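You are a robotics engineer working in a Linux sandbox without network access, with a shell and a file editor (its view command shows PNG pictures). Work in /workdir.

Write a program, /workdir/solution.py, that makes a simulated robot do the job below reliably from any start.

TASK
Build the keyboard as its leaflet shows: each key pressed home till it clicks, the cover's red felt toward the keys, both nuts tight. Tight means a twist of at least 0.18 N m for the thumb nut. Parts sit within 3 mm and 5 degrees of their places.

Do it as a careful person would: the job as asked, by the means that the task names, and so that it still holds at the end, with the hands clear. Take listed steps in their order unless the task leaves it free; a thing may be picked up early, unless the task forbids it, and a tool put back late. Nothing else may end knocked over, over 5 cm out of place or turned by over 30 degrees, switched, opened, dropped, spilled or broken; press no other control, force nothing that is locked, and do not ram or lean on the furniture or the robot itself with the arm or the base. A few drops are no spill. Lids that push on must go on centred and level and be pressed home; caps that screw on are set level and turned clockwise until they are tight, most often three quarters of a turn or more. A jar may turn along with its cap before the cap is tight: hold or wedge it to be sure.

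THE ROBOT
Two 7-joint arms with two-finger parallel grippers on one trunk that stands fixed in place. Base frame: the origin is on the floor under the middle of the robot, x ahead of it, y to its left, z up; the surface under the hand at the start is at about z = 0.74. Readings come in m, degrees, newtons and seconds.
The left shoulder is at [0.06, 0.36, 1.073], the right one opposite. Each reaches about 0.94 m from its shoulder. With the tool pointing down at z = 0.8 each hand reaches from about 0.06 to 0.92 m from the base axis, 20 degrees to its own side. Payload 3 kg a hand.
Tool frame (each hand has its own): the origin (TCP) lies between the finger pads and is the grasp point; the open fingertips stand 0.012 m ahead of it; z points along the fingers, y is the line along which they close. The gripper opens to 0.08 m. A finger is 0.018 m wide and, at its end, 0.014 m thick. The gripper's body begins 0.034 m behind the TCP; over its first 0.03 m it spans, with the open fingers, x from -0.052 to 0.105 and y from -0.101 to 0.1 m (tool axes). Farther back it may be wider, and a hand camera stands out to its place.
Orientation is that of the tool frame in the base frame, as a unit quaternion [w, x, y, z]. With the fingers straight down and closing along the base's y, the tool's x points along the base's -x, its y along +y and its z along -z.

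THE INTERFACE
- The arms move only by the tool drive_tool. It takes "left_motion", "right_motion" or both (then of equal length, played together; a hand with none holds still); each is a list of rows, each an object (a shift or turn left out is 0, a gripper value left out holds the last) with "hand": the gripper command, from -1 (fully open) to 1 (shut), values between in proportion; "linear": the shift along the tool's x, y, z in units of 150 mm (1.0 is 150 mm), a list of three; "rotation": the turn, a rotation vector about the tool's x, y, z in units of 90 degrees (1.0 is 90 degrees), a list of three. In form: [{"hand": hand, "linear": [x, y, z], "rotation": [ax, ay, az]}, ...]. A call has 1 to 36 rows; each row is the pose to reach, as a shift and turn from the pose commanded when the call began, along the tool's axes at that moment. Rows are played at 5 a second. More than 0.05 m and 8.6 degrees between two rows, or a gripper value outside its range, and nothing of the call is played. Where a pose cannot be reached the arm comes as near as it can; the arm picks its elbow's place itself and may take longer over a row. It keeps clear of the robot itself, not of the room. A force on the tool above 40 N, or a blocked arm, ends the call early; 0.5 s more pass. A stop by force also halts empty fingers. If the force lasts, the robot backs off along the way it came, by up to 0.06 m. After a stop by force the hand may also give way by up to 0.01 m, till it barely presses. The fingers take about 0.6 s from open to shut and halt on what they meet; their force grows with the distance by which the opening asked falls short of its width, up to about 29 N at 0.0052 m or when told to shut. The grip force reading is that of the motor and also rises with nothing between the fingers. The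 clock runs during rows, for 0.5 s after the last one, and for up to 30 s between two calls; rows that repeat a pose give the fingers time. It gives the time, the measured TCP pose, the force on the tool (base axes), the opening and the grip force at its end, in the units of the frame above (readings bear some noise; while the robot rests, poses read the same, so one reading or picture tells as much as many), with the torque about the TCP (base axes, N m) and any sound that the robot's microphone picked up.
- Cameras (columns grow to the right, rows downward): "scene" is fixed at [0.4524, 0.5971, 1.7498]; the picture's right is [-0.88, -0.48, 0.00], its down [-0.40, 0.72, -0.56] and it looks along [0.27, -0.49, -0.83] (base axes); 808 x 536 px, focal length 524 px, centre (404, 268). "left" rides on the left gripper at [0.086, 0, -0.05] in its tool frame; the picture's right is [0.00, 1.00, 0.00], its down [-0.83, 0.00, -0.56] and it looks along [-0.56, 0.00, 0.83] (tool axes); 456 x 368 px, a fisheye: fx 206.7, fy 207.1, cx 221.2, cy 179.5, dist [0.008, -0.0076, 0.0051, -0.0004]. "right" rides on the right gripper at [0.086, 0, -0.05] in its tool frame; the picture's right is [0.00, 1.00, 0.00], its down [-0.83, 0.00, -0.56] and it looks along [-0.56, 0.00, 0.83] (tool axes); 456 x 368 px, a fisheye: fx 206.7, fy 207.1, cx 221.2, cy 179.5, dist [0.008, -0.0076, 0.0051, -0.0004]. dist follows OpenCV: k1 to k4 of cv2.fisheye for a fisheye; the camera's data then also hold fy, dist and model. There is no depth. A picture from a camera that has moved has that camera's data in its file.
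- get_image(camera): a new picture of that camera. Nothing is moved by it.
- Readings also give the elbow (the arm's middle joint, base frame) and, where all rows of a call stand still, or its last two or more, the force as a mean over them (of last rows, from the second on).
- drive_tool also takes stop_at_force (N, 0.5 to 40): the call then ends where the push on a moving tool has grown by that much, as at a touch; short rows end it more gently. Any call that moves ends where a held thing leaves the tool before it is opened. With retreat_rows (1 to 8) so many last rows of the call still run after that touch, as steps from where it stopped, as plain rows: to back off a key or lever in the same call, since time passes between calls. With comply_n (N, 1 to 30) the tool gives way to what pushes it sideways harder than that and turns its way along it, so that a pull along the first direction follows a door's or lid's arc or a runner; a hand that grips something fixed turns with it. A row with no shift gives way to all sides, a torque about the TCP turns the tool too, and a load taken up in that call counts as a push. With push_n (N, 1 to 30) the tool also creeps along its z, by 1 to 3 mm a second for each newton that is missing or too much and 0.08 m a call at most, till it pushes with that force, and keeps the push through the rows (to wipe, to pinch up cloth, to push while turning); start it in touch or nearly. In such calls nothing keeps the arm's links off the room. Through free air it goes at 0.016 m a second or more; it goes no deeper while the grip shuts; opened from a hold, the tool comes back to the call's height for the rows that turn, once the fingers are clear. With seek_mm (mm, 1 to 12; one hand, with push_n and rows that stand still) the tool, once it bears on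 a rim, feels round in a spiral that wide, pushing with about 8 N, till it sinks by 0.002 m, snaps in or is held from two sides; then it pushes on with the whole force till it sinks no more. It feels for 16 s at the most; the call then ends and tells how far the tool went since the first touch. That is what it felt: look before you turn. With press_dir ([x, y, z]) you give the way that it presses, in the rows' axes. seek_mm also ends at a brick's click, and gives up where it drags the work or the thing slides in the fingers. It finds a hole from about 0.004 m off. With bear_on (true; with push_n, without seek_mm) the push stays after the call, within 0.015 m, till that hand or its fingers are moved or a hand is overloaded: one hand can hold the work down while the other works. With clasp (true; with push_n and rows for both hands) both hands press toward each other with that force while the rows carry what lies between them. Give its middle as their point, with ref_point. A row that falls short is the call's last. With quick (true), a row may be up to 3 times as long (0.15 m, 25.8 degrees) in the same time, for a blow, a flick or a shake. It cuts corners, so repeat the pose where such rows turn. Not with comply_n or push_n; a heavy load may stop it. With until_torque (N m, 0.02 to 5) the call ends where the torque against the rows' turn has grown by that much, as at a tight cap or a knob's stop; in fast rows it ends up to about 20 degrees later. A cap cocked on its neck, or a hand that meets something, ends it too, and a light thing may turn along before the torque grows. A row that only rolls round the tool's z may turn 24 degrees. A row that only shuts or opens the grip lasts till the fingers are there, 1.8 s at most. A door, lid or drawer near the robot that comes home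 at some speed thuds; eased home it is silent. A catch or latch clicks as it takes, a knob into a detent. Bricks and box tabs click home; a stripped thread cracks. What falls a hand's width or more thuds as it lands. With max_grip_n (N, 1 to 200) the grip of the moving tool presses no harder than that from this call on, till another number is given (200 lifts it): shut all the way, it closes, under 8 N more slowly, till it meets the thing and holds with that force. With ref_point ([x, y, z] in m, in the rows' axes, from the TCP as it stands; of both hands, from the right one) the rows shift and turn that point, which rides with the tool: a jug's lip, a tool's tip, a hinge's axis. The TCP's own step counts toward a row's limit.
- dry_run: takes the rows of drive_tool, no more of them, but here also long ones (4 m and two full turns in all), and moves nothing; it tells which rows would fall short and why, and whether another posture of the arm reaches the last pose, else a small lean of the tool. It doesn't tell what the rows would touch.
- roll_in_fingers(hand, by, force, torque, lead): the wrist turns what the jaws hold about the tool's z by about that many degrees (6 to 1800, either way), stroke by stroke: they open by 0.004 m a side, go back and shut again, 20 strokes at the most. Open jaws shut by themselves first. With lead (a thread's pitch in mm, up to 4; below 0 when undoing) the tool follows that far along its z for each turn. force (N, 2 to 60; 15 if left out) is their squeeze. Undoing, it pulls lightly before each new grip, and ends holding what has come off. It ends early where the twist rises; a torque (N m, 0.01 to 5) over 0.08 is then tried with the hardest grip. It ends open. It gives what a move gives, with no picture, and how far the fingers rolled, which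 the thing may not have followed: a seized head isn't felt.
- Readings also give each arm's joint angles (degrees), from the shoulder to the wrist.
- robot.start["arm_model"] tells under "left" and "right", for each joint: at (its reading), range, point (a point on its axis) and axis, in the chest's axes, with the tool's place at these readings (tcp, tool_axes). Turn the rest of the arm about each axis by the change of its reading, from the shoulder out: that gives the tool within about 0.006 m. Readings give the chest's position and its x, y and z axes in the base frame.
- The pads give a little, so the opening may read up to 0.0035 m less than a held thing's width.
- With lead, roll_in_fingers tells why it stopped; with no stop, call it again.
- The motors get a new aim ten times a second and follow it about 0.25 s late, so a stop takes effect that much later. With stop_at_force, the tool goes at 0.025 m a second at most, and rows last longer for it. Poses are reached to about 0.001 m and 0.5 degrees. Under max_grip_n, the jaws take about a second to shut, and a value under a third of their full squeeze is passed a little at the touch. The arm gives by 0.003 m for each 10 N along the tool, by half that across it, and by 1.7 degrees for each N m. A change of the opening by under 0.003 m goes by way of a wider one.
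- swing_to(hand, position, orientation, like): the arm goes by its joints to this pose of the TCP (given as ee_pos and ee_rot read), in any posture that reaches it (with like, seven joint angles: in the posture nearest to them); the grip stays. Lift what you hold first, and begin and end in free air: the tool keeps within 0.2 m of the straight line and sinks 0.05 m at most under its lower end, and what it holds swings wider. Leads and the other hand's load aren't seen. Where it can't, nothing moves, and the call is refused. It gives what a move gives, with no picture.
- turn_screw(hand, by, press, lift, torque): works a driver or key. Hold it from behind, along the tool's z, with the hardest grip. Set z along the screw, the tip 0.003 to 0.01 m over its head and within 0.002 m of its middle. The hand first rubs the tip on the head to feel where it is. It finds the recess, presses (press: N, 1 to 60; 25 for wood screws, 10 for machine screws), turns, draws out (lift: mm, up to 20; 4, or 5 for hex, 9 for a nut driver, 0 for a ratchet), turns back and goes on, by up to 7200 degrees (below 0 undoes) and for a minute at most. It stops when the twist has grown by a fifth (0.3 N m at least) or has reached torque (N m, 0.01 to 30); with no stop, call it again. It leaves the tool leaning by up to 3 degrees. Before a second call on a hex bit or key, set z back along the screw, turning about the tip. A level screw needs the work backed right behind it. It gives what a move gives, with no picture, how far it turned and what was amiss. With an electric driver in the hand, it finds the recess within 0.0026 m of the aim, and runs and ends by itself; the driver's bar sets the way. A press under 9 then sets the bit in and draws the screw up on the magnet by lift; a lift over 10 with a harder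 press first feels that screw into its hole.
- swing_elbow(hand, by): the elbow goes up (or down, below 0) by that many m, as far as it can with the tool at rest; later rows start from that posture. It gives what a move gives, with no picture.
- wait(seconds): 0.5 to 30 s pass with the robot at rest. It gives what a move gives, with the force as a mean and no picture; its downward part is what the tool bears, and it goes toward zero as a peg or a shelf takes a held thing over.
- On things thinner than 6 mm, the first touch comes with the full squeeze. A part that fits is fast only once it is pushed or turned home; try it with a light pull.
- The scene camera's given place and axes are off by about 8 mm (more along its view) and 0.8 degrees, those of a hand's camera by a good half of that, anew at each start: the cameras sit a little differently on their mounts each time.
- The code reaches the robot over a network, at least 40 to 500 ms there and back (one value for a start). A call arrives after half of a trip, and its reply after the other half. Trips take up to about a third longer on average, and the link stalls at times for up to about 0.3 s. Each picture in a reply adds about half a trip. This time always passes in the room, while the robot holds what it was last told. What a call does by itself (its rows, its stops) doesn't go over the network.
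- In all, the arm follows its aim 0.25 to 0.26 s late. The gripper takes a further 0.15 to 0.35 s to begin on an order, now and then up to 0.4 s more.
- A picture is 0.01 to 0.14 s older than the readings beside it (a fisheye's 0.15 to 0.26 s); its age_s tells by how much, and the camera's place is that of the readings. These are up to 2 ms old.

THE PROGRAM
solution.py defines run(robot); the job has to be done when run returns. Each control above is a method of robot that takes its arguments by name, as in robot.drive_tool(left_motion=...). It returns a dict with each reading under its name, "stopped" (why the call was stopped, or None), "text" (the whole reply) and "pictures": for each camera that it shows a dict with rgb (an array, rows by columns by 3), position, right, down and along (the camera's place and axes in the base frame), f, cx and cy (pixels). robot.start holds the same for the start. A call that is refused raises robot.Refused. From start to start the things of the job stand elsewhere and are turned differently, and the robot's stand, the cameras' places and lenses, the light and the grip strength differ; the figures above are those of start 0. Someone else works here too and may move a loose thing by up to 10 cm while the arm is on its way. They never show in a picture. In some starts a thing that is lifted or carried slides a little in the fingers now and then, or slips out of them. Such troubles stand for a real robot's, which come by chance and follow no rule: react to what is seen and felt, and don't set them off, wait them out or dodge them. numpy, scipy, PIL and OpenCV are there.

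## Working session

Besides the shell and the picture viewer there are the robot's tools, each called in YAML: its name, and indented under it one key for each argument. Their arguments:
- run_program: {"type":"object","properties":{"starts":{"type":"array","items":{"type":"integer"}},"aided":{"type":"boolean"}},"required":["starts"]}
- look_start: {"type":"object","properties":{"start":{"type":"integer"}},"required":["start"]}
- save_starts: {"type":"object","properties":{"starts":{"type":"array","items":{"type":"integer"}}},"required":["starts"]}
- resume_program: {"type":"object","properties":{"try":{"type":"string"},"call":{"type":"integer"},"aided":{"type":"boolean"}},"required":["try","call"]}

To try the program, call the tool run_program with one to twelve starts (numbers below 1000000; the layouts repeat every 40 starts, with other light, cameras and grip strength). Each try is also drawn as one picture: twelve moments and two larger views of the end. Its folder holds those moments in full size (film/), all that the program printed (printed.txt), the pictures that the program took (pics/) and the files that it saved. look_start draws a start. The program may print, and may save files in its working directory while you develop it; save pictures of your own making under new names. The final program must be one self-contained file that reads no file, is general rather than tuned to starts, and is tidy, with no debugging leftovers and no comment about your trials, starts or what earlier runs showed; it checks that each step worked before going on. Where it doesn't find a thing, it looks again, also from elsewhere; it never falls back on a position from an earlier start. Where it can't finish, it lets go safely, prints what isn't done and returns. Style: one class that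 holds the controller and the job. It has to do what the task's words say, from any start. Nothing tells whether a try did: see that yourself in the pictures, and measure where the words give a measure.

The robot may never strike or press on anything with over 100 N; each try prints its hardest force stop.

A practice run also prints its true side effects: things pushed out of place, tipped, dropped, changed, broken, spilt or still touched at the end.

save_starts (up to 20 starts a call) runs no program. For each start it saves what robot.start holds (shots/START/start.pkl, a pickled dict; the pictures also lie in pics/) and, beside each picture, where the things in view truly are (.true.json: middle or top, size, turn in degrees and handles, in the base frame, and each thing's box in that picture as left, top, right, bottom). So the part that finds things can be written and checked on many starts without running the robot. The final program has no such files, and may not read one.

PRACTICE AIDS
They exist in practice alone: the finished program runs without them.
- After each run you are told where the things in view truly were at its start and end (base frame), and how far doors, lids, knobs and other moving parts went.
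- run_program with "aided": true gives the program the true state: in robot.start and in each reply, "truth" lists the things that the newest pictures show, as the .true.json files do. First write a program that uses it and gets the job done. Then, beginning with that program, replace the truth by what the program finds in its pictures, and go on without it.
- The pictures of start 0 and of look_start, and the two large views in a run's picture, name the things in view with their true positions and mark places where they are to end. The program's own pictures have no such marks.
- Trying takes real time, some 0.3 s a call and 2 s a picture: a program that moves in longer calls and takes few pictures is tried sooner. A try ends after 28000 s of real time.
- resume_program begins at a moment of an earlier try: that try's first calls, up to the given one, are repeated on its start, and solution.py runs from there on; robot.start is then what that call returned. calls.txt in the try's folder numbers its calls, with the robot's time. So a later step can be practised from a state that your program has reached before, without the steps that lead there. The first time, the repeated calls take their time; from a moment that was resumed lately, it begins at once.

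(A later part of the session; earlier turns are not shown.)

```bash
cd /workdir; wc src/*.py; cat src/f_find.py
```

```text
    24    105    660 src/a_head.py
   159    767   6124 src/b_geom.py
   125    912   6385 src/c_kit.py
   175   1114   9128 src/d_view.py
    79    602   4216 src/e_case.py
   382   2921  21813 src/f_find.py
    82    629   4976 src/f_perch.py
   168   1184   9088 src/g_reach.py
   337   2650  20257 src/h_plan.py
   885   5475  47342 src/i_job.py
  2416  16359 129989 total
# ---------------------------------------------------------------- finding the loose parts

# Seen from above: each family's length, least and greatest width (mm), and the ways it can lie.
FOOTPRINTS = {"cover": (186, 42, 58), "white": (116, 12, 30), "black": (72, 12, 38), "nut": (17, 14, 32)}
LYING = {"cover": [turn(Z, 90)],
         "white": [np.eye(4), turn(X, 90), turn(X, -90)],
         "black": [np.eye(4), turn(X, 90), turn(X, -90)],
         "nut": [np.eye(4), turn(X, 180), turn(Y, 90)]}
SURE = {"cover": 0.5, "white": 0.6, "black": 0.42, "nut": 0.7}    # share of the edges that a true fit bears out
NAMES = {family: [name for name, kind in KINDS.items() if kind.family == family] for family in FOOTPRINTS}


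def ramp(values, low, high):
    return np.clip((values - low) / (high - low), 0, 1)


def plain_colour(colours, mask):
    """The colour that a plain surface has all over a picture, whatever lies on it."""
    size, colours, mask = mask.shape[::-1], colours[::2, ::2], mask[::2, ::2]
    u, v = np.mgrid[-1:1:mask.shape[0] * 1j, -1:1:mask.shape[1] * 1j]
    terms = np.dstack([1 + 0 * u, u, v, u * u, u * v, v * v])
    plain = np.median(colours[mask], axis=0) + 0 * colours
    for tolerance in (0.4, 0.25, 0.15, 0.1):
        weighted = terms[mask].T * np.exp(-(abs(colours - plain)[mask].max(axis=1) / tolerance) ** 2)
        plain = plain + terms @ np.linalg.solve(weighted @ terms[mask] + 0.3 * np.eye(6), weighted @ (colours - plain)[mask])
    for blur, tolerance in ((10, 0.14), (6, 0.1), (4, 0.08)):
        weight = mask * np.exp(-(abs(colours - plain).max(axis=2) / tolerance) ** 4)
        total = cv2.GaussianBlur((colours - plain) * weight[..., None], (0, 0), blur)
        plain = plain + total / (cv2.GaussianBlur(weight, (0, 0), blur)[..., None] + 0.03)
    return cv2.resize(plain.astype(np.float32), size)


def weigh_evidence(view, case, built):
    """Adds to a view the maps of where it shows something light, dark or shiny on the board or the table."""
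    colours = np.log(view.rgb[::2, ::2] + 6)
    eye, directions = carry(inverse(case), view.pose[:3, 3]), view.rays.reshape(-1, 3) @ case[:3, :3]
    top, foot = (eye + directions * (case[2, 3] - height + eye[2]) / np.maximum(-directions[:, 2:], 0.05)
                 for height in (BOARD_Z, TABLE_Z))
    usable = (directions[:, 2] < -0.25) & ~hides(STAND, eye, foot, 3 * MM)
    for axis, (low, high) in enumerate(TABLE_TOP):
        usable &= (foot[:, axis] > low) & (foot[:, axis] < high)
    usable = usable.reshape(view.free.shape) & (view.free > 0.5)
    for shape, pose in built:
        usable &= ~silhouette(view, shape, pose, 2.5 * MM)
    board = usable & (distance_to(BOARD, top - 5 * MM * Z) < -1.5 * MM).reshape(usable.shape)
    table = usable & ~hides(BOARD, eye, foot, 2 * MM).reshape(usable.shape)
    light, dark, shiny, view.known = np.zeros((4, *usable.shape), np.float32)
    if board.sum() > 200:
        lighter = (colours - plain_colour(colours, board)).mean(axis=2)
        light += board * ramp(lighter, 0.06, 0.22)
        dark += board * ramp(lighter, -0.15, -0.75)
        detail = abs(lighter - cv2.GaussianBlur(lighter, (0, 0), 1))
        shiny += ndimage.binary_erosion(board, iterations=3) * ramp(detail, 0.025, 0.06)
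        view.known += board
    if table.sum() > 200:
        change = colours - plain_colour(colours, table)
        paler, lighter = change @ np.array([0.5, -1, 0.5], np.float32), change.mean(axis=2)
        other = np.maximum(ramp(paler, 0.04, 0.11), ramp(abs(lighter + 0.1), 0.5, 0.7))
        light += table * other * ramp(lighter, 0.1, 0.35)
        dark += table * other * ramp(lighter, 0.45, 0.25)
        shiny += table * other
        view.known += table
    shiny = cv2.morphologyEx(np.maximum(light, shiny), cv2.MORPH_CLOSE, cv2.getStructuringElement(cv2.MORPH_ELLIPSE, (5, 5))) * view.known
    view.evidence = {"light": light, "dark": dark, "shiny": shiny}


def settle(kind, pose, heights, spans=(0.25, 0.12, 0.03, 0.006), bias=np.zeros(3)):
    """The pose in which a part comes to rest when let down; bias shifts its centre of mass."""
    tilts = np.array(list(itertools.product(np.linspace(-1, 1, 13), repeat=2)))
    for span in spans:
        middle, points = carry(pose, kind.middle) + bias, carry(pose, kind.shape.points)
        lifts = (height_at(heights, points) - points[:, 2] - span * tilts @ (points - middle)[:, :2].T).max(axis=1)
        best = np.argmin(lifts + span * MM * np.linalg.norm(tilts, axis=1))
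        tip = turn(np.degrees(span * np.cross([*tilts[best], 0], Z)))
        pose = shift(middle + lifts[best] * Z) @ tip @ shift(-middle) @ pose
    return pose


def long_axis(kind, pose):
    """The level direction in which a part is longest."""
    return unit(pose[:3, np.argmax(kind.size * (1 - abs(pose[2, :3])))] * [1, 1, 0])


def resting_poses(kind, pose, heights):
    """How a part may rest at a place: near the board's edge it may lie level or tipped."""
    poses = [settle(kind, pose, heights)]
    if np.ptp(height_at(heights, carry(pose, 1.2 * kind.shape.points))) > 2 * MM:
        for way in (X, -X, Y, -Y):
            other = settle(kind, pose, heights, bias=min(8 * MM, kind.size.max() / 8) * way)
            if all(gap(other, known)[1] > 3 for known in poses):
                poses.append(other)
    return poses


def nearest_views(views, point, count=3):
    """The views that show a point best."""
    def worth(view):
        offset = view.pose[:3, 3] - point
        around = point + drum(0, 0, 25, [0], sides=8)
        return sample_half(view.free, project(view, around)).mean() ** 2 * offset[2] / (offset @ offset)
    worths = np.array([worth(view) for view in views])
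    return [views[i] for i in np.argsort(-worths)[:count] if worths[i] > 0.45 * worths.max()]


def filling(views, kind, pose):
    """How much of a part's outline the views show filled with its shade, and how much of its surroundings."""
    sums = np.full((2, 2), [0, 1e-6])
    for view in views:
        inside = silhouette(view, kind.shape, pose)
        around = ndimage.binary_dilation(inside, iterations=4) & ~ndimage.binary_dilation(inside)
        sums += [((view.evidence[kind.shade] * view.known)[mask].sum(), view.known[mask].sum()) for mask in (inside, around)]
    return sums[:, 0] / sums[:, 1]


def hole_darkness(views, kind, pose):
    """How much darker than their surroundings the holes look that a part should show."""
    found = [0.0]
    for view, (place, normal) in itertools.product(views, kind.holes):
        eye = carry(inverse(pose), view.pose[:3, 3])
        if unit(eye - place) @ normal > 0.4:
            pixels = project(view, carry(pose, place + np.array([drum(0, 0, r, [0], sides=8) for r in (1, 4.2)])))
            if sample_half(view.free, pixels).min() > 0.9:
                middle, around = np.median(np.log(sample(view.rgb, pixels).mean(axis=2) + 6), axis=1)
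                found.append(np.clip(around - middle, -0.1, 0.5))
    return sum(found) / max(len(found) - 1, 1)


def judged(views, name, pose, blockers):
    """A part as a guess, with a score for how well the views bear it out."""
    kind = KINDS[name]
    borne, length = support(views, kind.shape, pose, blockers)
    inside, around = filling(views, kind, pose)
    holes = hole_darkness(views, kind, pose)
    score = borne + 0.3 * (inside - around) + (0.4 * (holes - 0.12) if holes else 0)
    if name == "nut":
        # A nut's hub shows only faintly, so here each edge counts that is borne out at all.
        outline = sum(0.1 * view.focal[0] / gap(view.pose, pose)[0] for view in views)
        score += (borne - 0.35) * (length / outline - 1)
    return Record(name=name, pose=pose, borne=borne, length=length, inside=inside, around=around, score=score)


def fit_resting(views, name, pose, heights, blockers, rough=False):
    """Fits a part that rests on the ground to the views."""
    kind = KINDS[name]
    if rough:
        pose = fit(views, kind.shape, pose, (15, 15, 0.3, 0.3, 0.3, 10), (9, 6, 4), blockers, boundary(kind.shade))
        pose = settle(kind, pose, heights, (0.05, 0.01))
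    level = min(angle(Z, way * axis) for axis in pose[:3, :3].T for way in (1, -1)) < 1.5
    slack = (4, 4, 0.3, 0.3, 0.3, 4) if level else (4, 4, 1, 2, 2, 4)
    return fit(views, kind.shape, pose, slack, (4, 3, 2, 1.5), blockers)


def variants(name, pose):
    """The parts and poses that have much the same outline as the given one."""
    family = KINDS[name].family
    axes = {"white": [X], "black": [X, Y, Z], "cover": [Z]}.get(family, [])
    return [(other, pose @ turn(axis, 180)) for other in NAMES[family] for axis in [0 * X] + axes]


def unlike(guess, other):
    """Whether two guesses disagree on what a part is or on which way round it lies."""
    axes = [2] if guess.name in ("nut", "no-notch key") else [0, 2]
    return guess.name != other.name or any(angle(guess.pose[:3, i], other.pose[:3, i]) > 45 for i in axes)


def leaning_nuts(views, place, heights, blockers):
    """Guesses for a nut that stands on its rim or leans on something."""
    shape, guesses = KINDS["nut"].shape, []
    for tilt, yaw in itertools.product((25, 55, 90, 125, 155), range(0, 360, 30)):
        pose = shift(place) @ turn(Z, yaw) @ turn(Y, tilt)
        pose[2, 3] += height_at(heights, place) - carry(pose, shape.corners)[:, 2].min()
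        pose = fit(views, shape, pose, (6, 6, 3, 15, 15, 15), (8, 6, 4, 3, 2, 1.5))
        guesses.append(judged(views, "nut", pose, blockers))
        points = carry(pose, shape.points)
        ground = height_at(heights, pose[:3, 3] + 1.2 * (points - pose[:3, 3]))
        can_stand = np.ptp(ground) > 2 * MM or abs(pose[2, 2]) < 0.2
        guesses[-1].score -= (0.08 if can_stand else 0.3) + ramp(abs((points[:, 2] - height_at(heights, points)).min()), MM, 15 * MM)
    return guesses


def edge_field(view):
    """The edges in a picture, as numbers with twice their angle and a size of up to one."""
    down, right = np.gradient(view.rgb, axis=(0, 1))
    squares, slope = np.sum((right + 1j * down) ** 2, axis=2), np.sqrt(np.sum(right ** 2 + down ** 2, axis=2)) + 1e-3
    field = squares / slope / (slope + 2.7 + 0.053 * view.rgb.mean(axis=2))
    return cv2.GaussianBlur(np.dstack([field.real, field.imag]), (0, 0), 1)


def best_shift(views, fields, kind, pose, heights):
    """Slides a part over the ground to where the pictures look most like it; gives the likeness and the pose."""
    offsets, likeness = plan_grid(np.zeros(3), 19.5 * MM, 19.5 * MM, 1.5 * MM).reshape(-1, 1, 3), 0
    points = carry(pose, kind.shape.points[::8]) + offsets
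    sunk = (height_at(heights, points) - points[..., 2]).max(axis=1) > 3 * MM
    for view, field in zip(views, fields):
        edges = visible_edges(view, kind.shape, pose)
        if len(edges.points) > 3:
            across = np.diff(lines_across(view, edges, np.arange(2)), axis=1)[::2, 0] @ [1, 1j]
            pixels = project(view, edges.points[::2] + offsets)
            seen = (sample(field, pixels) @ [1, 1j] * (abs(across) / across) ** 2).real
            filled = sample_half(view.evidence[kind.shade], 0.75 * pixels + 0.25 * pixels.mean(axis=1, keepdims=True))
            likeness = likeness + np.average(seen + 0.2 * filled, axis=1, weights=edges.weight[::2] + 1e-6)
    best = np.argmax(likeness - 9 * sunk)
    return (likeness - 9 * sunk)[best], shift(offsets[best, 0]) @ pose


def unrest(kind, pose, heights):
    """How unlikely it is that a part rests in a pose: it would sink in, drop or tip."""
    distance, degrees = gap(settle(kind, pose, heights, (0.12, 0.03)), pose)
    return 0.05 * ramp(degrees, 3, 8) + 0.2 * ramp(distance, 2 * MM, 12 * MM)


def keys_nearby(views, guess, heights, blockers):
    """Guesses from trying a key every way round, and all over the place where the views bear it out only in part."""
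    kind, fields = KINDS[guess.name], [edge_field(view) for view in views]
    upward = max(np.vstack([guess.pose[:3, :3].T, -guess.pose[:3, :3].T]), key=lambda axis: axis[2])
    under = height_at(heights, plan_grid(guess.pose[:3, 3], 30 * MM, 30 * MM, 10 * MM))
    stances = [(spun(guess.pose, turn_onto(upward, Z)), z) for z in (TABLE_Z, BOARD_Z) if (abs(under - z) < MM).any()]
    if angle(upward, Z) > 3:
        stances.append((guess.pose, carry(guess.pose, kind.shape.corners)[:, 2].min()))
    rolls, yaws = ((0, 90, 180, 270), (0,)) if kind.family == "white" else ((0, 30, 60, 90, 180, 270, 300, 330), (0, 5, -5))
    starts, guesses, lenient = [], [], cv2.erode(heights, np.ones((9, 9)))
    for name, (stance, floor), flip, roll, yaw in itertools.product(NAMES[kind.family], stances, (0, 180), rolls, yaws):
        pose = spun(stance, turn(Z, yaw)) @ turn(Z, flip) @ turn(X, roll)
        pose[2, 3] += floor - carry(pose, KINDS[name].shape.corners)[:, 2].min()
        starts.append((*best_shift(views, fields, KINDS[name], pose, lenient), name))
    for _, pose, name in sorted(starts, key=lambda start: -start[0])[:12]:
        guesses.append(judged(views, name, fit_resting(views, name, pose, heights, blockers), blockers))
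        guesses[-1].score -= min(unrest(KINDS[name], guesses[-1].pose, ground) for ground in (heights, lenient))
    return guesses


def identify(views, family, place, yaw, heights, blockers, expected=None):
    """The part of a family that best explains what the views show at a place, with its rivals by name."""
    guesses, name = [], NAMES[family][1 % len(NAMES[family])]
    if expected:
        guesses.append(judged(views, expected.name, fit_resting(views, expected.name, expected.pose, heights, blockers), blockers))
    for rest, flip in itertools.product(LYING[family], (0, 90, 180, 270) if family == "nut" else (0, 180)):
        if not flip or family in ("white", "black") or abs(rest[2, 2]) < 0.5:
            for pose in resting_poses(KINDS[name], shift(place) @ turn(Z, yaw + flip) @ rest, heights):
                guesses.append(judged(views, name, fit_resting(views, name, pose, heights, blockers, rough=True), blockers))
    if family == "nut" and expected:
        guesses += leaning_nuts(views, place, heights, blockers)
    leaders = []
    for guess in sorted(guesses, key=lambda guess: -guess.score):
        if len(leaders) < 3 and all(gap(guess.pose, other.pose)[1] > 4 for other in leaders):
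            leaders.append(guess)
    for leader in leaders:
        for name, pose in variants(leader.name, leader.pose):
            if leader.score > leaders[0].score - 0.25 and family != "nut":
                pose = settle(KINDS[name], pose, heights, (0.03, 0.006))
                guesses.append(judged(views, name, fit_resting(views, name, pose, heights, blockers), blockers))
    best = max(guesses, key=lambda guess: guess.score)
    if best.borne < 1.22 * SURE[family] and best.inside > 0.4 and family in ("white", "black"):
        guesses += keys_nearby(views, best, heights, blockers)
    guesses.sort(key=lambda guess: guess.score)
    best = guesses[-1]
    lead = best.score - max([guess.score for guess in guesses if unlike(guess, best)], default=0)
    return Record(**vars(best), lead=lead, rivals={guess.name: guess for guess in guesses}, inspected=False, perched=False)


def viewing_sides(kind, pose):
    """Three pairs of sides from which to look at a part that lies in about a pose; the last may be empty."""
    if kind.family == "nut":
        return (1.1 * Y - 0.6 * X, -1.1 * Y - 0.6 * X), (-2 * X, X), ()
    long = long_axis(kind, pose)
    holes_aside = kind.family == "white" and abs(pose[2, 2]) < 0.5
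    return np.outer((1, -1), np.cross(long, Z)), (long, -long), np.outer((2.2, -2.2), pose[:3, 2]) if holes_aside else ()


def apart(shape, pose, part):
    """Roughly how far a part is from a solid."""
    return distance_to(shape, carry(inverse(pose) @ part.pose, KINDS[part.name].shape.points)).min()


def credible(part):
    standing_out = part.inside - part.around
    return standing_out > 0.15 and part.borne + 0.15 * standing_out > 0.36 and part.length > 60


def has_gone(views, part):
    """Whether the views plainly show that a part is not where it was."""
    kind = KINDS[part.name]
    plain = [view for view in views if np.linalg.norm(view.pose[:3, 3] - part.pose[:3, 3]) < 0.28
             and sample_half(view.known, project(view, carry(part.pose, kind.shape.points))).mean() > 0.6]
    return (bool(plain) and filling(plain, kind, part.pose)[0] < 0.5 * part.inside
            and support(plain, kind.shape, part.pose)[0] < 0.25)


def fit_held(view, name, held, just_taken, firmness):
    """Where a gripped part sits in the tool frame, and whether it slid or swung between the pads.

    A key that was just taken may be off in any direction, most of all along its length; else a part can only
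    have sunk. firmness is how much better the picture must bear out a new pose than the old one.
    """
    shape, axes, before = KINDS[name].shape, view.tool[:3, :3], view.tool @ held
    full_length, found = support([view], shape, before)[1], []

    def fitted(change, slack):
        pose = fit([view], shape, view.tool @ change @ held, slack, (5, 4, 3, 2, 1.5), axes=axes)
        borne, length = support([view], shape, pose)
        return borne * min(length / full_length, 1.3) ** 0.5, pose

    for aside in (0, 1, -1):
        worth, pose = fitted(shift(aside * MM * Y), (1.5, 0.5, 0.4, 0.5, 0.6, 0.3))
        found.append((worth + firmness - 0.02 * abs(aside), pose))
    down, along = unit(-axes[2] * [1, 0, 1]), held[:3, 0] * [1, 0, 1] if abs(held[1, 0]) < 0.5 else X
    slides, anywhere = [distance * down for distance in (0, 4, 8, 12)], just_taken and name.endswith("key")
    if anywhere:
        slides += [-distance * down for distance in (4, 8, 12)]
        slides += [way * distance * along for distance in (3, 7, 12, 17) for way in (1, -1)]
    for slide, swing in itertools.product(slides, (0, 6, -6)):
        worth, pose = fitted(shift(slide * MM) @ turn(Y, swing), (3, 0.5, 2, 0.5, 3, 0.4))
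        x, y, z = (pose - before)[:3, 3] / MM
        found.append((worth - np.hypot(x, y) / (400 if anywhere else 50) - abs(z) / 100 - gap(pose, before)[1] / 250, pose))
    pose = max(found, key=lambda each: each[0])[1]
    return inverse(view.tool) @ pose, bool(np.greater(gap(pose, before), (2 * MM, 2)).any())


def evidence_from_above(views, shade, points):
    """What the views together say about points just over the ground; near views count most."""
    total, weights = 0, 1
    for view in views:
        pixels = project(view, points) / 2
        offsets = view.pose[:3, 3] - points
        weight = (offsets[..., 2] / np.sum(offsets ** 2, axis=-1)) ** 4
        weights = weights + weight * sample(view.known, pixels)
        total = total + weight * sample(view.unexplained[shade], pixels)
    return (total / weights).astype(np.float32)


def likely_places(seen, family):
    """Yields the cells (2 mm) of a plan that look like a part's middle, with its heading and likeness."""
    length, inner, outer = FOOTPRINTS[family]
    x, y, _ = (plan_grid(np.zeros(3), *[(length / 2 + 16) * MM] * 2, 2 * MM) / MM).transpose(2, 0, 1)
    yaws, scores = np.arange(0, 180, 180 if family == "nut" else 6), []
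    for yaw in np.radians(yaws):
        along, across = abs(x * np.cos(yaw) + y * np.sin(yaw)), abs(y * np.cos(yaw) - x * np.sin(yaw))
        inside = (along < length / 2) & (across < inner / 2)
        around = (along < length / 2 + 14) & (across < outer / 2 + 8) & ((along > length / 2 + 6) | (across > outer / 2))
        scores.append(cv2.filter2D(seen, -1, (inside / inside.sum() - 0.7 * around / around.sum()).astype(np.float32)))
    best = np.max(scores, axis=0)
    rows, columns = np.nonzero((best == ndimage.maximum_filter(best, 9)) & (best > 0.18))
    for row, column in sorted(zip(rows, columns), key=lambda cell: -best[cell]):
        yield row, column, yaws[np.argmax([score[row, column] for score in scores])], best[row, column]


def explain(views, part):
    """Takes a known part out of what the views leave unexplained."""
    for view in views:
        covered = silhouette(view, KINDS[part.name].shape, part.pose, 4 * MM)
        for evidence in view.unexplained.values():
            evidence[covered] = 0


def search(views, grid, heights, built, known, wanted):
    """Looks over a plan grid for parts besides the known ones; wanted gives how many of each family."""
    found = []
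    grid[..., 2] = height_at(heights, grid) + 8 * MM
    for view in views:
        view.unexplained = {shade: evidence.copy() for shade, evidence in view.evidence.items()}
    for part in known:
        explain(views, part)
    for family, count in wanted.items():
        earlier = len(found)
        shade, (length, _, _), tries = KINDS[NAMES[family][0]].shade, FOOTPRINTS[family], count + 3
        places = likely_places(evidence_from_above(views, shade, grid), family) if count > 0 else ()
        for row, column, yaw, likeness in places:
            near = nearest_views(views, grid[row, column])
            line = grid[row, column] + np.outer(np.linspace(-0.45, 0.45, 15) * length * MM, turn(Z, yaw)[:3, 0])
            if not count or not tries or evidence_from_above(near, shade, line[None]).mean() < 0.7 * likeness:
                continue
            blockers = built + [(KINDS[part.name].shape, part.pose) for part in known + found
                                if gap(part.pose, shift(grid[row, column]))[0] < 0.15]
            part, tries = identify(near, family, grid[row, column], yaw, heights, blockers), tries - 1
            if credible(part):
                found.append(part)
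                explain(views, part)
                count -= part.borne > 0.5
        found[earlier:] = sorted(found[earlier:], key=lambda part: -part.score)[:wanted[family]]
    return found
```

```bash
cd /workdir; cat src/h_plan.py
```

```text
# ---------------------------------------------------------------- grips and what to do with them

PITCHES = [0] + [sign * pitch for pitch in (8, 16, 24, 31, 38, 43, 48, 58) for sign in (1, -1)]
DEPTHS = {"white": (4.2, 5.5, 10, 14), "black": (5, 10, 14.5, 16.5, 28), "cover": (8,), "nut": (6.5, 9.5)}
LEAST_ROOM, RELEASE, HOME = 1.2 * MM, 7 * MM, 1.4 * MM
LONGEST_PUSH, PUSH_GAP = 55 * MM, 4 * MM
MANNERS = {"push": 1, "tip": 2, "drag": 3.5}    # the ways to move a part without gripping it, and their costs
TWISTS = (25, -25, 45, -45, 60, -60)

# How a part may be set down on its way, and how far from that it may lean and still fall into it.
RESTS = {"white": [(np.eye(4), 0), (turn(Y, -90), 0)],
         "black": [(np.eye(4), 0), (np.eye(4), 14), (turn(X, 90), 0)],
         "cover": [(np.eye(4), 0)],
         "nut": [(np.eye(4), 0), (np.eye(4), 16), (turn(Y, 90), 0), (turn(Y, 90), 8)]}


@functools.cache
def grips_of(name):
    """All grips of a kind of part: the tool's pose in the part's axes, and how good each is."""
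    kind, found = KINDS[name], []
    pad = box(np.linspace(-9, 9, 13), [0], np.linspace(-7, 12.4, 14))
    for axis, sides, place, size in kind.holds:
        width = size @ axis
        for side, flip, pitch, depth in itertools.product(sides, (1, -1), PITCHES, DEPTHS[kind.family]):
            pose = np.eye(4)
            pose[:3, :3] = np.array([np.cross(flip * axis, -side), flip * axis, -side]).T
            pose = pose @ turn(Y, pitch)
            offsets = carry(pose, pad)
            level = offsets @ side - (offsets @ side).min()
            touching = level <= depth * MM
            pose[:3, 3] = (place - offsets[touching].mean(axis=0)
                           + side * (abs(size @ side) / 2 - depth * MM + level[touching].mean()))
            lever = np.linalg.norm((place - kind.middle) * (1 - axis) * (1 - abs(side)))
            cost = (lever / (0.2 * kind.size.max()) + abs(pitch) / 40 + 12 / touching.sum() + (depth < 5)
                    + 2 * (width > 0.07))
            # A black key lies square in the fingers only where they reach below its tapered top.
            shallow = depth - 18 * abs(np.sin(np.radians(pitch)))
            square = {"white": lever < 26 * MM, "black": depth + shallow > 25.5}.get(kind.family, True)
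            final = square and side[2] > 0.9 and abs(pitch) < 35 and width < 0.07
            # To turn a part, both edges of a finger must meet it, and so low that it does not topple.
            deep = shallow > max(1.5, (abs(size @ side) - 0.8 * kind.size @ axis) / MM)
            found.append((pose, width, cost, place, final, deep))
    pose, width, cost, place, final, deep = map(np.array, zip(*found))
    keep = np.concatenate([room_from(kind.shape, np.eye(4), pose[i:i + 100], width[i:i + 100] + 2 * MM) > 0
                           for i in range(0, len(pose), 100)])
    return Record(pose=pose[keep], width=width[keep], cost=cost[keep], place=place[keep], final=final[keep],
                  deep=deep[keep])


def alike_poses(name, pose):
    """The poses in which a part would look and fit the same."""
    if name == "nut":
        level = pose @ turn(Z, heading(pose[2, :2]))
        return [level @ turn(Z, spin) for spin in range(0, 180, 15)]
    return [pose]


def way_out(chart, hand, tool, opening, shape, pose, load=None):
    """The shift that takes the hand well clear of a part and of all else, also with a load; or None."""
    shares = np.array([0.05, 0.1, 0.2, 0.35, 0.5, 0.75, 1])
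    for length, wanted, slant in itertools.product((55 * MM, 44 * MM), (14 * MM, 5 * MM), (0, 0.2, 0.45, 0.8)):
        offset = unit(Z - slant * chart.case[:3, 0]) * length
        tools = np.array([shift(offset * share) @ tool for share in shares])
        if ((room(chart, tools, opening) > np.maximum(LEAST_ROOM, wanted * shares ** 2)).all()
                and arm_strain(hand, tools).max() < np.inf and room_from(shape, pose, tools, opening).min() > 0
                and (load is None or lifts_freely(chart, place_points(np.array([tool, *tools]), load)))):
            return offset
    return None


def lifts_freely(chart, points):
    """Whether a load's points, place by place on their way up, run into nothing."""
    above = (points[..., 2] - height_at(chart.heights, points)).min(axis=1)
    return above.min() > min(above[0], 0) - 3 * MM and stand_distance(chart.case, points[1:]).min() > 2 * MM


def pick_options(scene, name, pose, twists=(0,)):
    """The ways to grip a part where it lies, cheapest first.

    With a twist, the fingers come down askew and turn the part into line as they shut.
    """
    kind, grips, options = KINDS[name], grips_of(name), []
    for alike, twist in itertools.product(alike_poses(name, pose), twists):
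        tools = alike @ grips.pose
        steep = tools[:, 2, 2] < (-0.95 if abs(twist) > 50 else -0.45)
        index = np.flatnonzero((abs(tools[:, 2, 1]) < 0.62) & steep & (grips.deep | (not twist)))
        tools, pivots = tools[index], carry(alike, grips.place[index])
        slope = np.arcsin(tools[:, 2, 1])
        excess = np.clip(slope, -0.17, 0.17) - slope
        change = np.tile(np.eye(4), (len(index), 1, 1))
        change[:, :3, :3] = turn(Z, twist)[:3, :3] @ Rotation.from_rotvec(
            unit(np.cross(tools[:, :3, 1], Z)) * excess[:, None]).as_matrix()
        change[:, :3, 3] = pivots - np.einsum("nij,nj->ni", change[:, :3, :3], pivots)
        tools = change @ tools
        strains = {hand: arm_strain(hand, tools) for hand in SIDE}
        waiting = np.minimum(*strains.values()) < np.inf
        for spare, penalty in ((80 * MM, 3),) if twist else ((16 * MM, 0), (10 * MM, 0.3), (5.5 * MM, 1)):
            chosen = np.flatnonzero(waiting)
            openings = np.minimum(grips.width[index[chosen]] + spare, OPEN)
            free = room(scene.chart, tools[chosen], openings) > LEAST_ROOM
            if twist:
                free[free] = room_from(kind.shape, alike, tools[chosen[free]], OPEN) > 2 * MM
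            waiting[chosen[free]] = False
            for i, opening in zip(chosen[free], openings[free]):
                if twist and not sweeps_freely(scene.chart, kind, alike, pivots[i], twist):
                    continue
                cost = grips.cost[index[i]] + penalty + abs(twist) / 30 + 4 * abs(excess[i]) + 1 + tools[i, 2, 2]
                options += [Record(hand=hand, index=index[i], tool=tools[i], opening=opening, part=alike,
                                   twist=twist, square=not twist and abs(excess[i]) < 0.04, cost=cost + strain[i])
                            for hand, strain in strains.items()
                            if strain[i] < np.inf]
    return sorted(options, key=lambda option: option.cost)


def sweeps_freely(chart, kind, pose, pivot, twist):
    swings = np.array([shift(pivot) @ turn(Z, twist * share) @ shift(-pivot) @ pose for share in (0.25, 0.5, 0.75, 1)])
    points = place_points(swings, kind.shape.points)
    return (points[..., 2] - height_at(chart.heights, points)).min() > -4 * MM


def release_height(chart, tools, widths):
    """How far above its seat a part must be let go for the fingers to stay off its neighbours."""
    return np.maximum(0.6 * MM - np.minimum(*(room(chart, tools, widths + s) for s in (0, RELEASE + MM))), 0)


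def seat_options(scene, name, seat, grips, widths):
    """For each hand, the cost of seating a part with each grip, and the turn of a round part."""
    spins = range(0, 360, 15) if name == "nut" else [0]
    highest = {"nut": 0, "cover": 12, "black key": 15}.get(name, 6.5) * MM
    costs = {hand: [] for hand in SIDE}
    for spin in spins:
        tools = seat @ turn(Z, spin) @ grips
        lift = release_height(scene.chart, tools, widths)
        for hand in SIDE:
            strain = np.maximum(arm_strain(hand, tools), arm_strain(hand, shift(35 * MM * Z) @ tools))
            if name == "nut":
                strain = strain + np.minimum(sum(arm_strain(hand, seat @ turn(Z, spin + s) @ grips) for s in (30, -30)), 5)
            costs[hand].append(np.where(lift <= highest, strain + lift / (8 * MM), np.inf))
    return {hand: (np.min(cost, axis=0), np.array(spins)[np.argmin(cost, axis=0)]) for hand, cost in costs.items()}


def free_spots(scene, near, radius):
    """Level, empty places to set a part down, the handiest first."""
    chart = scene.chart
    spots = carry(chart.case, plan_grid(np.array([-0.14, 0.02, 0]), 0.18, 0.45, 20 * MM).reshape(-1, 3))
    around = np.vstack([drum(0, 0, radius / MM * share, [0], sides=40) for share in np.linspace(0.1, 1, 8)])
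    heights = height_at(chart.wide, spots[:, None] + around)
    spots[:, 2] = height_at(chart.heights, spots)
    level = (heights.max(axis=1) < spots[:, 2] + MM) & (heights.min(axis=1) > spots[:, 2] - MM) & (spots[:, 2] < BOARD_Z + MM)
    spots = spots[level]
    costs = (np.linalg.norm(spots - near, axis=1) / 0.3
             + np.min([abs(np.linalg.norm((spots - s)[:, :2], axis=1) - 0.57) for s in SHOULDERS.values()], axis=0) / 0.08)
    for place in chart.shunned:
        costs += 3 * (np.linalg.norm(spots - place, axis=1) < radius + 0.06)
    chosen = []
    for spot in spots[np.argsort(costs)]:
        if len(chosen) < 6 and all(np.linalg.norm(spot - other) > 0.08 for other in chosen):
            chosen.append(spot)
    return chosen


def set_down_options(scene, name, hand, rest, slack, grips, widths, near):
    """Poses in which a part can come to rest on a face, and for each grip the tool's pose and cost."""
    kind = KINDS[name]
    corners = carry(rest, kind.shape.corners)
    lying, radius = shift(-corners[:, 2].min() * Z) @ rest, np.linalg.norm(corners[:, :2], axis=1).max()
    holds = []
    for grip in grips:
        tool = rest @ grip
        eased = turn(tool[:3, 1], -slack * np.sign(tool[2, 0])) @ rest
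        holds.append(shift(-carry(eased, kind.shape.corners)[:, 2].min() * Z) @ eased @ grip)
    places = np.array([shift(spot) @ turn(Z, yaw) for spot in free_spots(scene, near, max(radius + 6 * MM, 0.04))
                       for yaw in range(0, 360, 30)]).reshape(-1, 4, 4)
    tools = (places[:, None] @ np.array(holds)).reshape(-1, 4, 4)
    costs = arm_strain(hand, tools) + 1 + tools[:, 2, 2] + np.linalg.norm(tools[:, :3, 3] - near, axis=1) / 0.3
    chosen = np.flatnonzero(costs < np.inf)
    openings = np.minimum(np.tile(widths, len(places))[chosen] + 10 * MM, OPEN)
    costs[chosen[room(scene.chart, tools[chosen], openings) < LEAST_ROOM]] = np.inf
    return places @ lying, tools.reshape(-1, len(grips), 4, 4), costs.reshape(-1, len(grips))


def moves_toward(scene, name, pose, seat, rests, twists=(0,), direct=True):
    """Yields moves that bring a part nearer to its seat, the best first.

    A move is a pick with a goal: the seat itself, or a place from where the part can go on,
    resting in one of the ways that come earlier in rests.
    """
    grips, options = grips_of(name), pick_options(scene, name, pose, twists)
    final = [option for option in options if direct and option.square and grips.final[option.index]]
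    if final:
        index = sorted({option.index for option in final})
        seating = seat_options(scene, name, seat, grips.pose[index], grips.width[index])
        costs = [option.cost + seating[option.hand][0][index.index(option.index)] for option in final]
        for i in np.argsort(costs)[:8]:
            if costs[i] < np.inf:
                option = final[i]
                spin = seating[option.hand][1][index.index(option.index)]
                yield Record(**{**vars(option), "cost": costs[i]}, goal=None, carries=1,
                             release=seat @ turn(Z, spin) @ grips.pose[option.index])
    for count, (rest, slack) in enumerate(rests):
        held, candidates, found = rest @ grips.pose, [], []
        fitting = (held[:, 2, 2] < -0.45) & (abs(held[:, 2, 1]) < 0.2) & (abs(held[:, 2, 0]) * 45 >= slack)
        for hand in SIDE:
            usable = {option.index: option for option in options[::-1] if option.hand == hand and fitting[option.index]}
            usable = sorted(usable.values(), key=lambda option: option.cost + 2 * held[option.index, 2, 2])[:30]
            if usable:
                index = [option.index for option in usable]
                goals, tools, costs = set_down_options(scene, name, hand, rest, slack, grips.pose[index],
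                                                       grips.width[index], pose[:3, 3])
                costs = costs + [option.cost for option in usable]
                candidates += [Record(**{**vars(usable[row.argmin()]), "cost": row.min()}, goal=goal, release=tool[row.argmin()])
                               for goal, tool, row in zip(goals, tools, costs) if row.min() < np.inf]
        earlier = [other for other in rests[:count] if not np.allclose(other[0], rest)]
        for move in sorted(candidates, key=lambda candidate: candidate.cost)[:12]:
            onward = next(moves_toward(scene, name, move.goal, seat, earlier), None)
            if onward:
                move.cost, move.carries = move.cost + onward.cost, onward.carries + 1
                found.append(move)
            if len(found) == (3 if scene.thorough else 1):
                break
        yield from sorted(found, key=lambda move: move.cost)


def good_moves(scene, name, pose, seat, direct=True):
    """Yields the moves that the hand can also get to and away from, the best first."""
    for twists in ((0,), TWISTS):
        for move in moves_toward(scene, name, pose, seat, RESTS[KINDS[name].family], twists, direct):
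            load = carry(inverse(grips_of(name).pose[move.index]), KINDS[name].shape.points)
            move.lift = way_out(scene.chart, move.hand, move.tool, move.opening, KINDS[name].shape, move.part, load)
            if move.lift is not None:
                yield move


# ---------------------------------------------------------------- pushing a part to where it can be gripped

def pushes_of(chart, kind, pose):
    """Yields pushes against a part's ends and sides, and drags on its top, each with the pose that should come of it."""
    points, middle = carry(pose, kind.shape.points), carry(pose, kind.middle)
    long = unit(pose[:3, 0] * [1, 1, 0]) if kind.family != "nut" else chart.case[:3, 0]
    half, foot = np.ptp(points @ long) / 2, points[:, 2].min()
    across, ends = np.cross(Z, long), (0,) if kind.family == "nut" else (0, half - 12 * MM, 12 * MM - half)
    choices = [(manner, sign * long, 0, (30, 55, 90, 140, 200)) for manner in ("push", "drag") for sign in (1, -1)]
    choices += [("push", sign * across, end, (18, 30, 45)) for sign in (1, -1) for end in ends]
    tall = np.ptp(points[:, 2]) > 1.6 * np.ptp(points @ across)
    choices += [("tip" if tall else "drag", sign * across, 0, (25, 45)) for sign in (1, -1)]
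    for manner, way, end, lengths in choices:
        aside = np.cross(Z, way)
        faces = points[abs((points - middle - end * long) @ aside) < 14 * MM]
        faces = faces[faces @ way < (faces @ way).min() + 2 * MM]
        contact, start = (faces.min(axis=0) + faces.max(axis=0)) / 2 * [1, 1, 0] + faces[:, 2].max() * Z, pose
        if manner == "drag":
            contact = middle * [1, 1, 0] + top_of(assembled([(kind.shape, pose)]), middle[None])[0] * Z
        elif manner == "tip":
            edge = (middle + way * np.ptp(points @ way) / 2) * [1, 1, 0] + foot * Z
            start = shift(edge - 25 * MM * way) @ turn(aside, 90) @ shift(-edge) @ pose
        elif tall and abs(way @ long) < 0.5:
            contact[2] = foot + 11.5 * MM
        for length in np.array(lengths) * MM:
            if end:
                pivot = middle - 0.42 * half ** 2 / end * long
                degrees = np.degrees(np.arctan(length / ((pivot - contact) @ aside)))
                steps = [shift(pivot) @ turn(Z, degrees * s) @ shift(-pivot) @ pose for s in np.linspace(0, 1, 8)]
            else:
                steps = [shift(way * length * s) @ (start if length * s > 24 * MM else pose) for s in np.linspace(0, 1, 8)]
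            swept = place_points(np.array(steps), kind.shape.points)
            clearance = (swept[..., 2] - height_at(chart.heights, swept)).min(axis=1)
            if clearance.min() < min(clearance[0], 0) - 3 * MM:
                break
            yield Record(manner=manner, way=way, contact=contact, length=length, outcome=steps[-1])


@functools.cache
def pusher_poses(on_top):
    """Tool poses and openings that put a fingertip before a top edge at the origin, to push along x; or on it."""
    found = []
    for yaw, skew, pitch, side in itertools.product(range(0, 360, 90), (0, 13, -13), PITCHES[:-2], (0, 1, -1)):
        tool, opening = turn(Z, yaw + skew) @ POINTING_DOWN @ turn(Y, pitch), abs(side) * OPEN
        tips = carry(tool, np.vstack([(FINGER_POINTS + opening / 2 * Y) * [1, s, 1] for s in (1, -1) if s * side >= 0]))
        cost = abs(pitch) / 40 + abs(skew) / 10 + abs(side)
        if on_top:
            found.append((shift(2 * MM * Z - tips[tips[:, 2] < tips[:, 2].min() + 0.1 * MM].mean(axis=0)) @ tool, opening, cost))
        for dip, offset in () if on_top else itertools.product((9, 5), (0, 6, -6)):
            low = tips[tips[:, 2] < tips[:, 2].min() + (dip + 1) * MM]
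            tip = [low[:, 0].max(), low[low[:, 0] > low[:, 0].max() - 4 * MM, 1].mean(), low[:, 2].min()]
            found.append((shift(np.array([-PUSH_GAP / MM, offset, -dip]) * MM - tip) @ tool, opening,
                          cost + (dip < 6) + abs(offset) / 8))
    return [np.array(column) for column in zip(*found)]


def place_pusher(scene, kind, pose, push):
    """Gives a push the best hand, opening and starting pose; says whether there is any."""
    chart, (tools, openings, costs) = scene.chart, pusher_poses(push.manner == "drag")
    tools = shift(push.contact) @ turn(Z, heading(push.way)) @ tools
    push.stroke = push.way * (min(push.length, LONGEST_PUSH) + PUSH_GAP)
    strains = {hand: np.maximum(arm_strain(hand, tools), arm_strain(hand, shift(push.stroke) @ tools)) for hand in SIDE}
    costs = costs + np.minimum(*strains.values())
    for miss in scene.misses:
        costs[np.linalg.norm(tools[:, :3, 3] - miss[:3, 3], axis=1) < 8 * MM] = np.inf
    palm_free = stand_distance(chart.case, place_points(tools, np.vstack(HAND_BODY))).min(axis=1) > 0
    for order in np.array_split(np.argsort(np.where(palm_free, costs, np.inf))[:np.sum(palm_free & (costs < np.inf))], 8):
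        for share in (0, 1, 0.75, 0.5, 0.25):
            order = order[room(chart, shift(push.stroke * share) @ tools[order], openings[order]) > LEAST_ROOM]
        order = order[room_from(kind.shape, pose, shift(PUSH_GAP * push.way) @ tools[order], openings[order]) > -2 * MM]
        for i in order[:12]:
            push.hand, push.tool, push.opening = min(SIDE, key=lambda hand: strains[hand][i]), tools[i], openings[i]
            push.lift = way_out(chart, push.hand, push.tool, push.opening, kind.shape, pose)
            if push.lift is not None:
                return True
    return False


def best_push(scene, name, pose):
    """The first of a few short pushes after which a part should be free to grip, or None."""
    kind, chart, waiting, tried = KINDS[name], scene.chart, [], []

    def offer(start, earlier):
        for push in pushes_of(chart, kind, start):
            push.start, push.series = start, earlier + [push]
            push.rank = (sum(MANNERS[each.manner] + each.length / 0.12 for each in push.series)
                         + 6 * ramp(carry(inverse(chart.case), push.outcome[:3, 3])[0], 0.05, 0.19))
            waiting.append(push)
        waiting.sort(key=lambda push: -push.rank)

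    offer(pose, [])
    while waiting and len(tried) < 45:
        push = waiting.pop()
        known = any(np.less(gap(push.outcome, other), (10 * MM, 6)).all() for other in tried)
        if not known and place_pusher(scene, kind, push.start, push):
            tried.append(push.outcome)
            outcome = settle(kind, push.outcome, chart.heights)
            if len(pick_options(scene, name, outcome, (0, 45, -45))) >= 4:
                return push.series[0]
            if len(push.series) < 3:
                offer(outcome, push.series)
    return None
```

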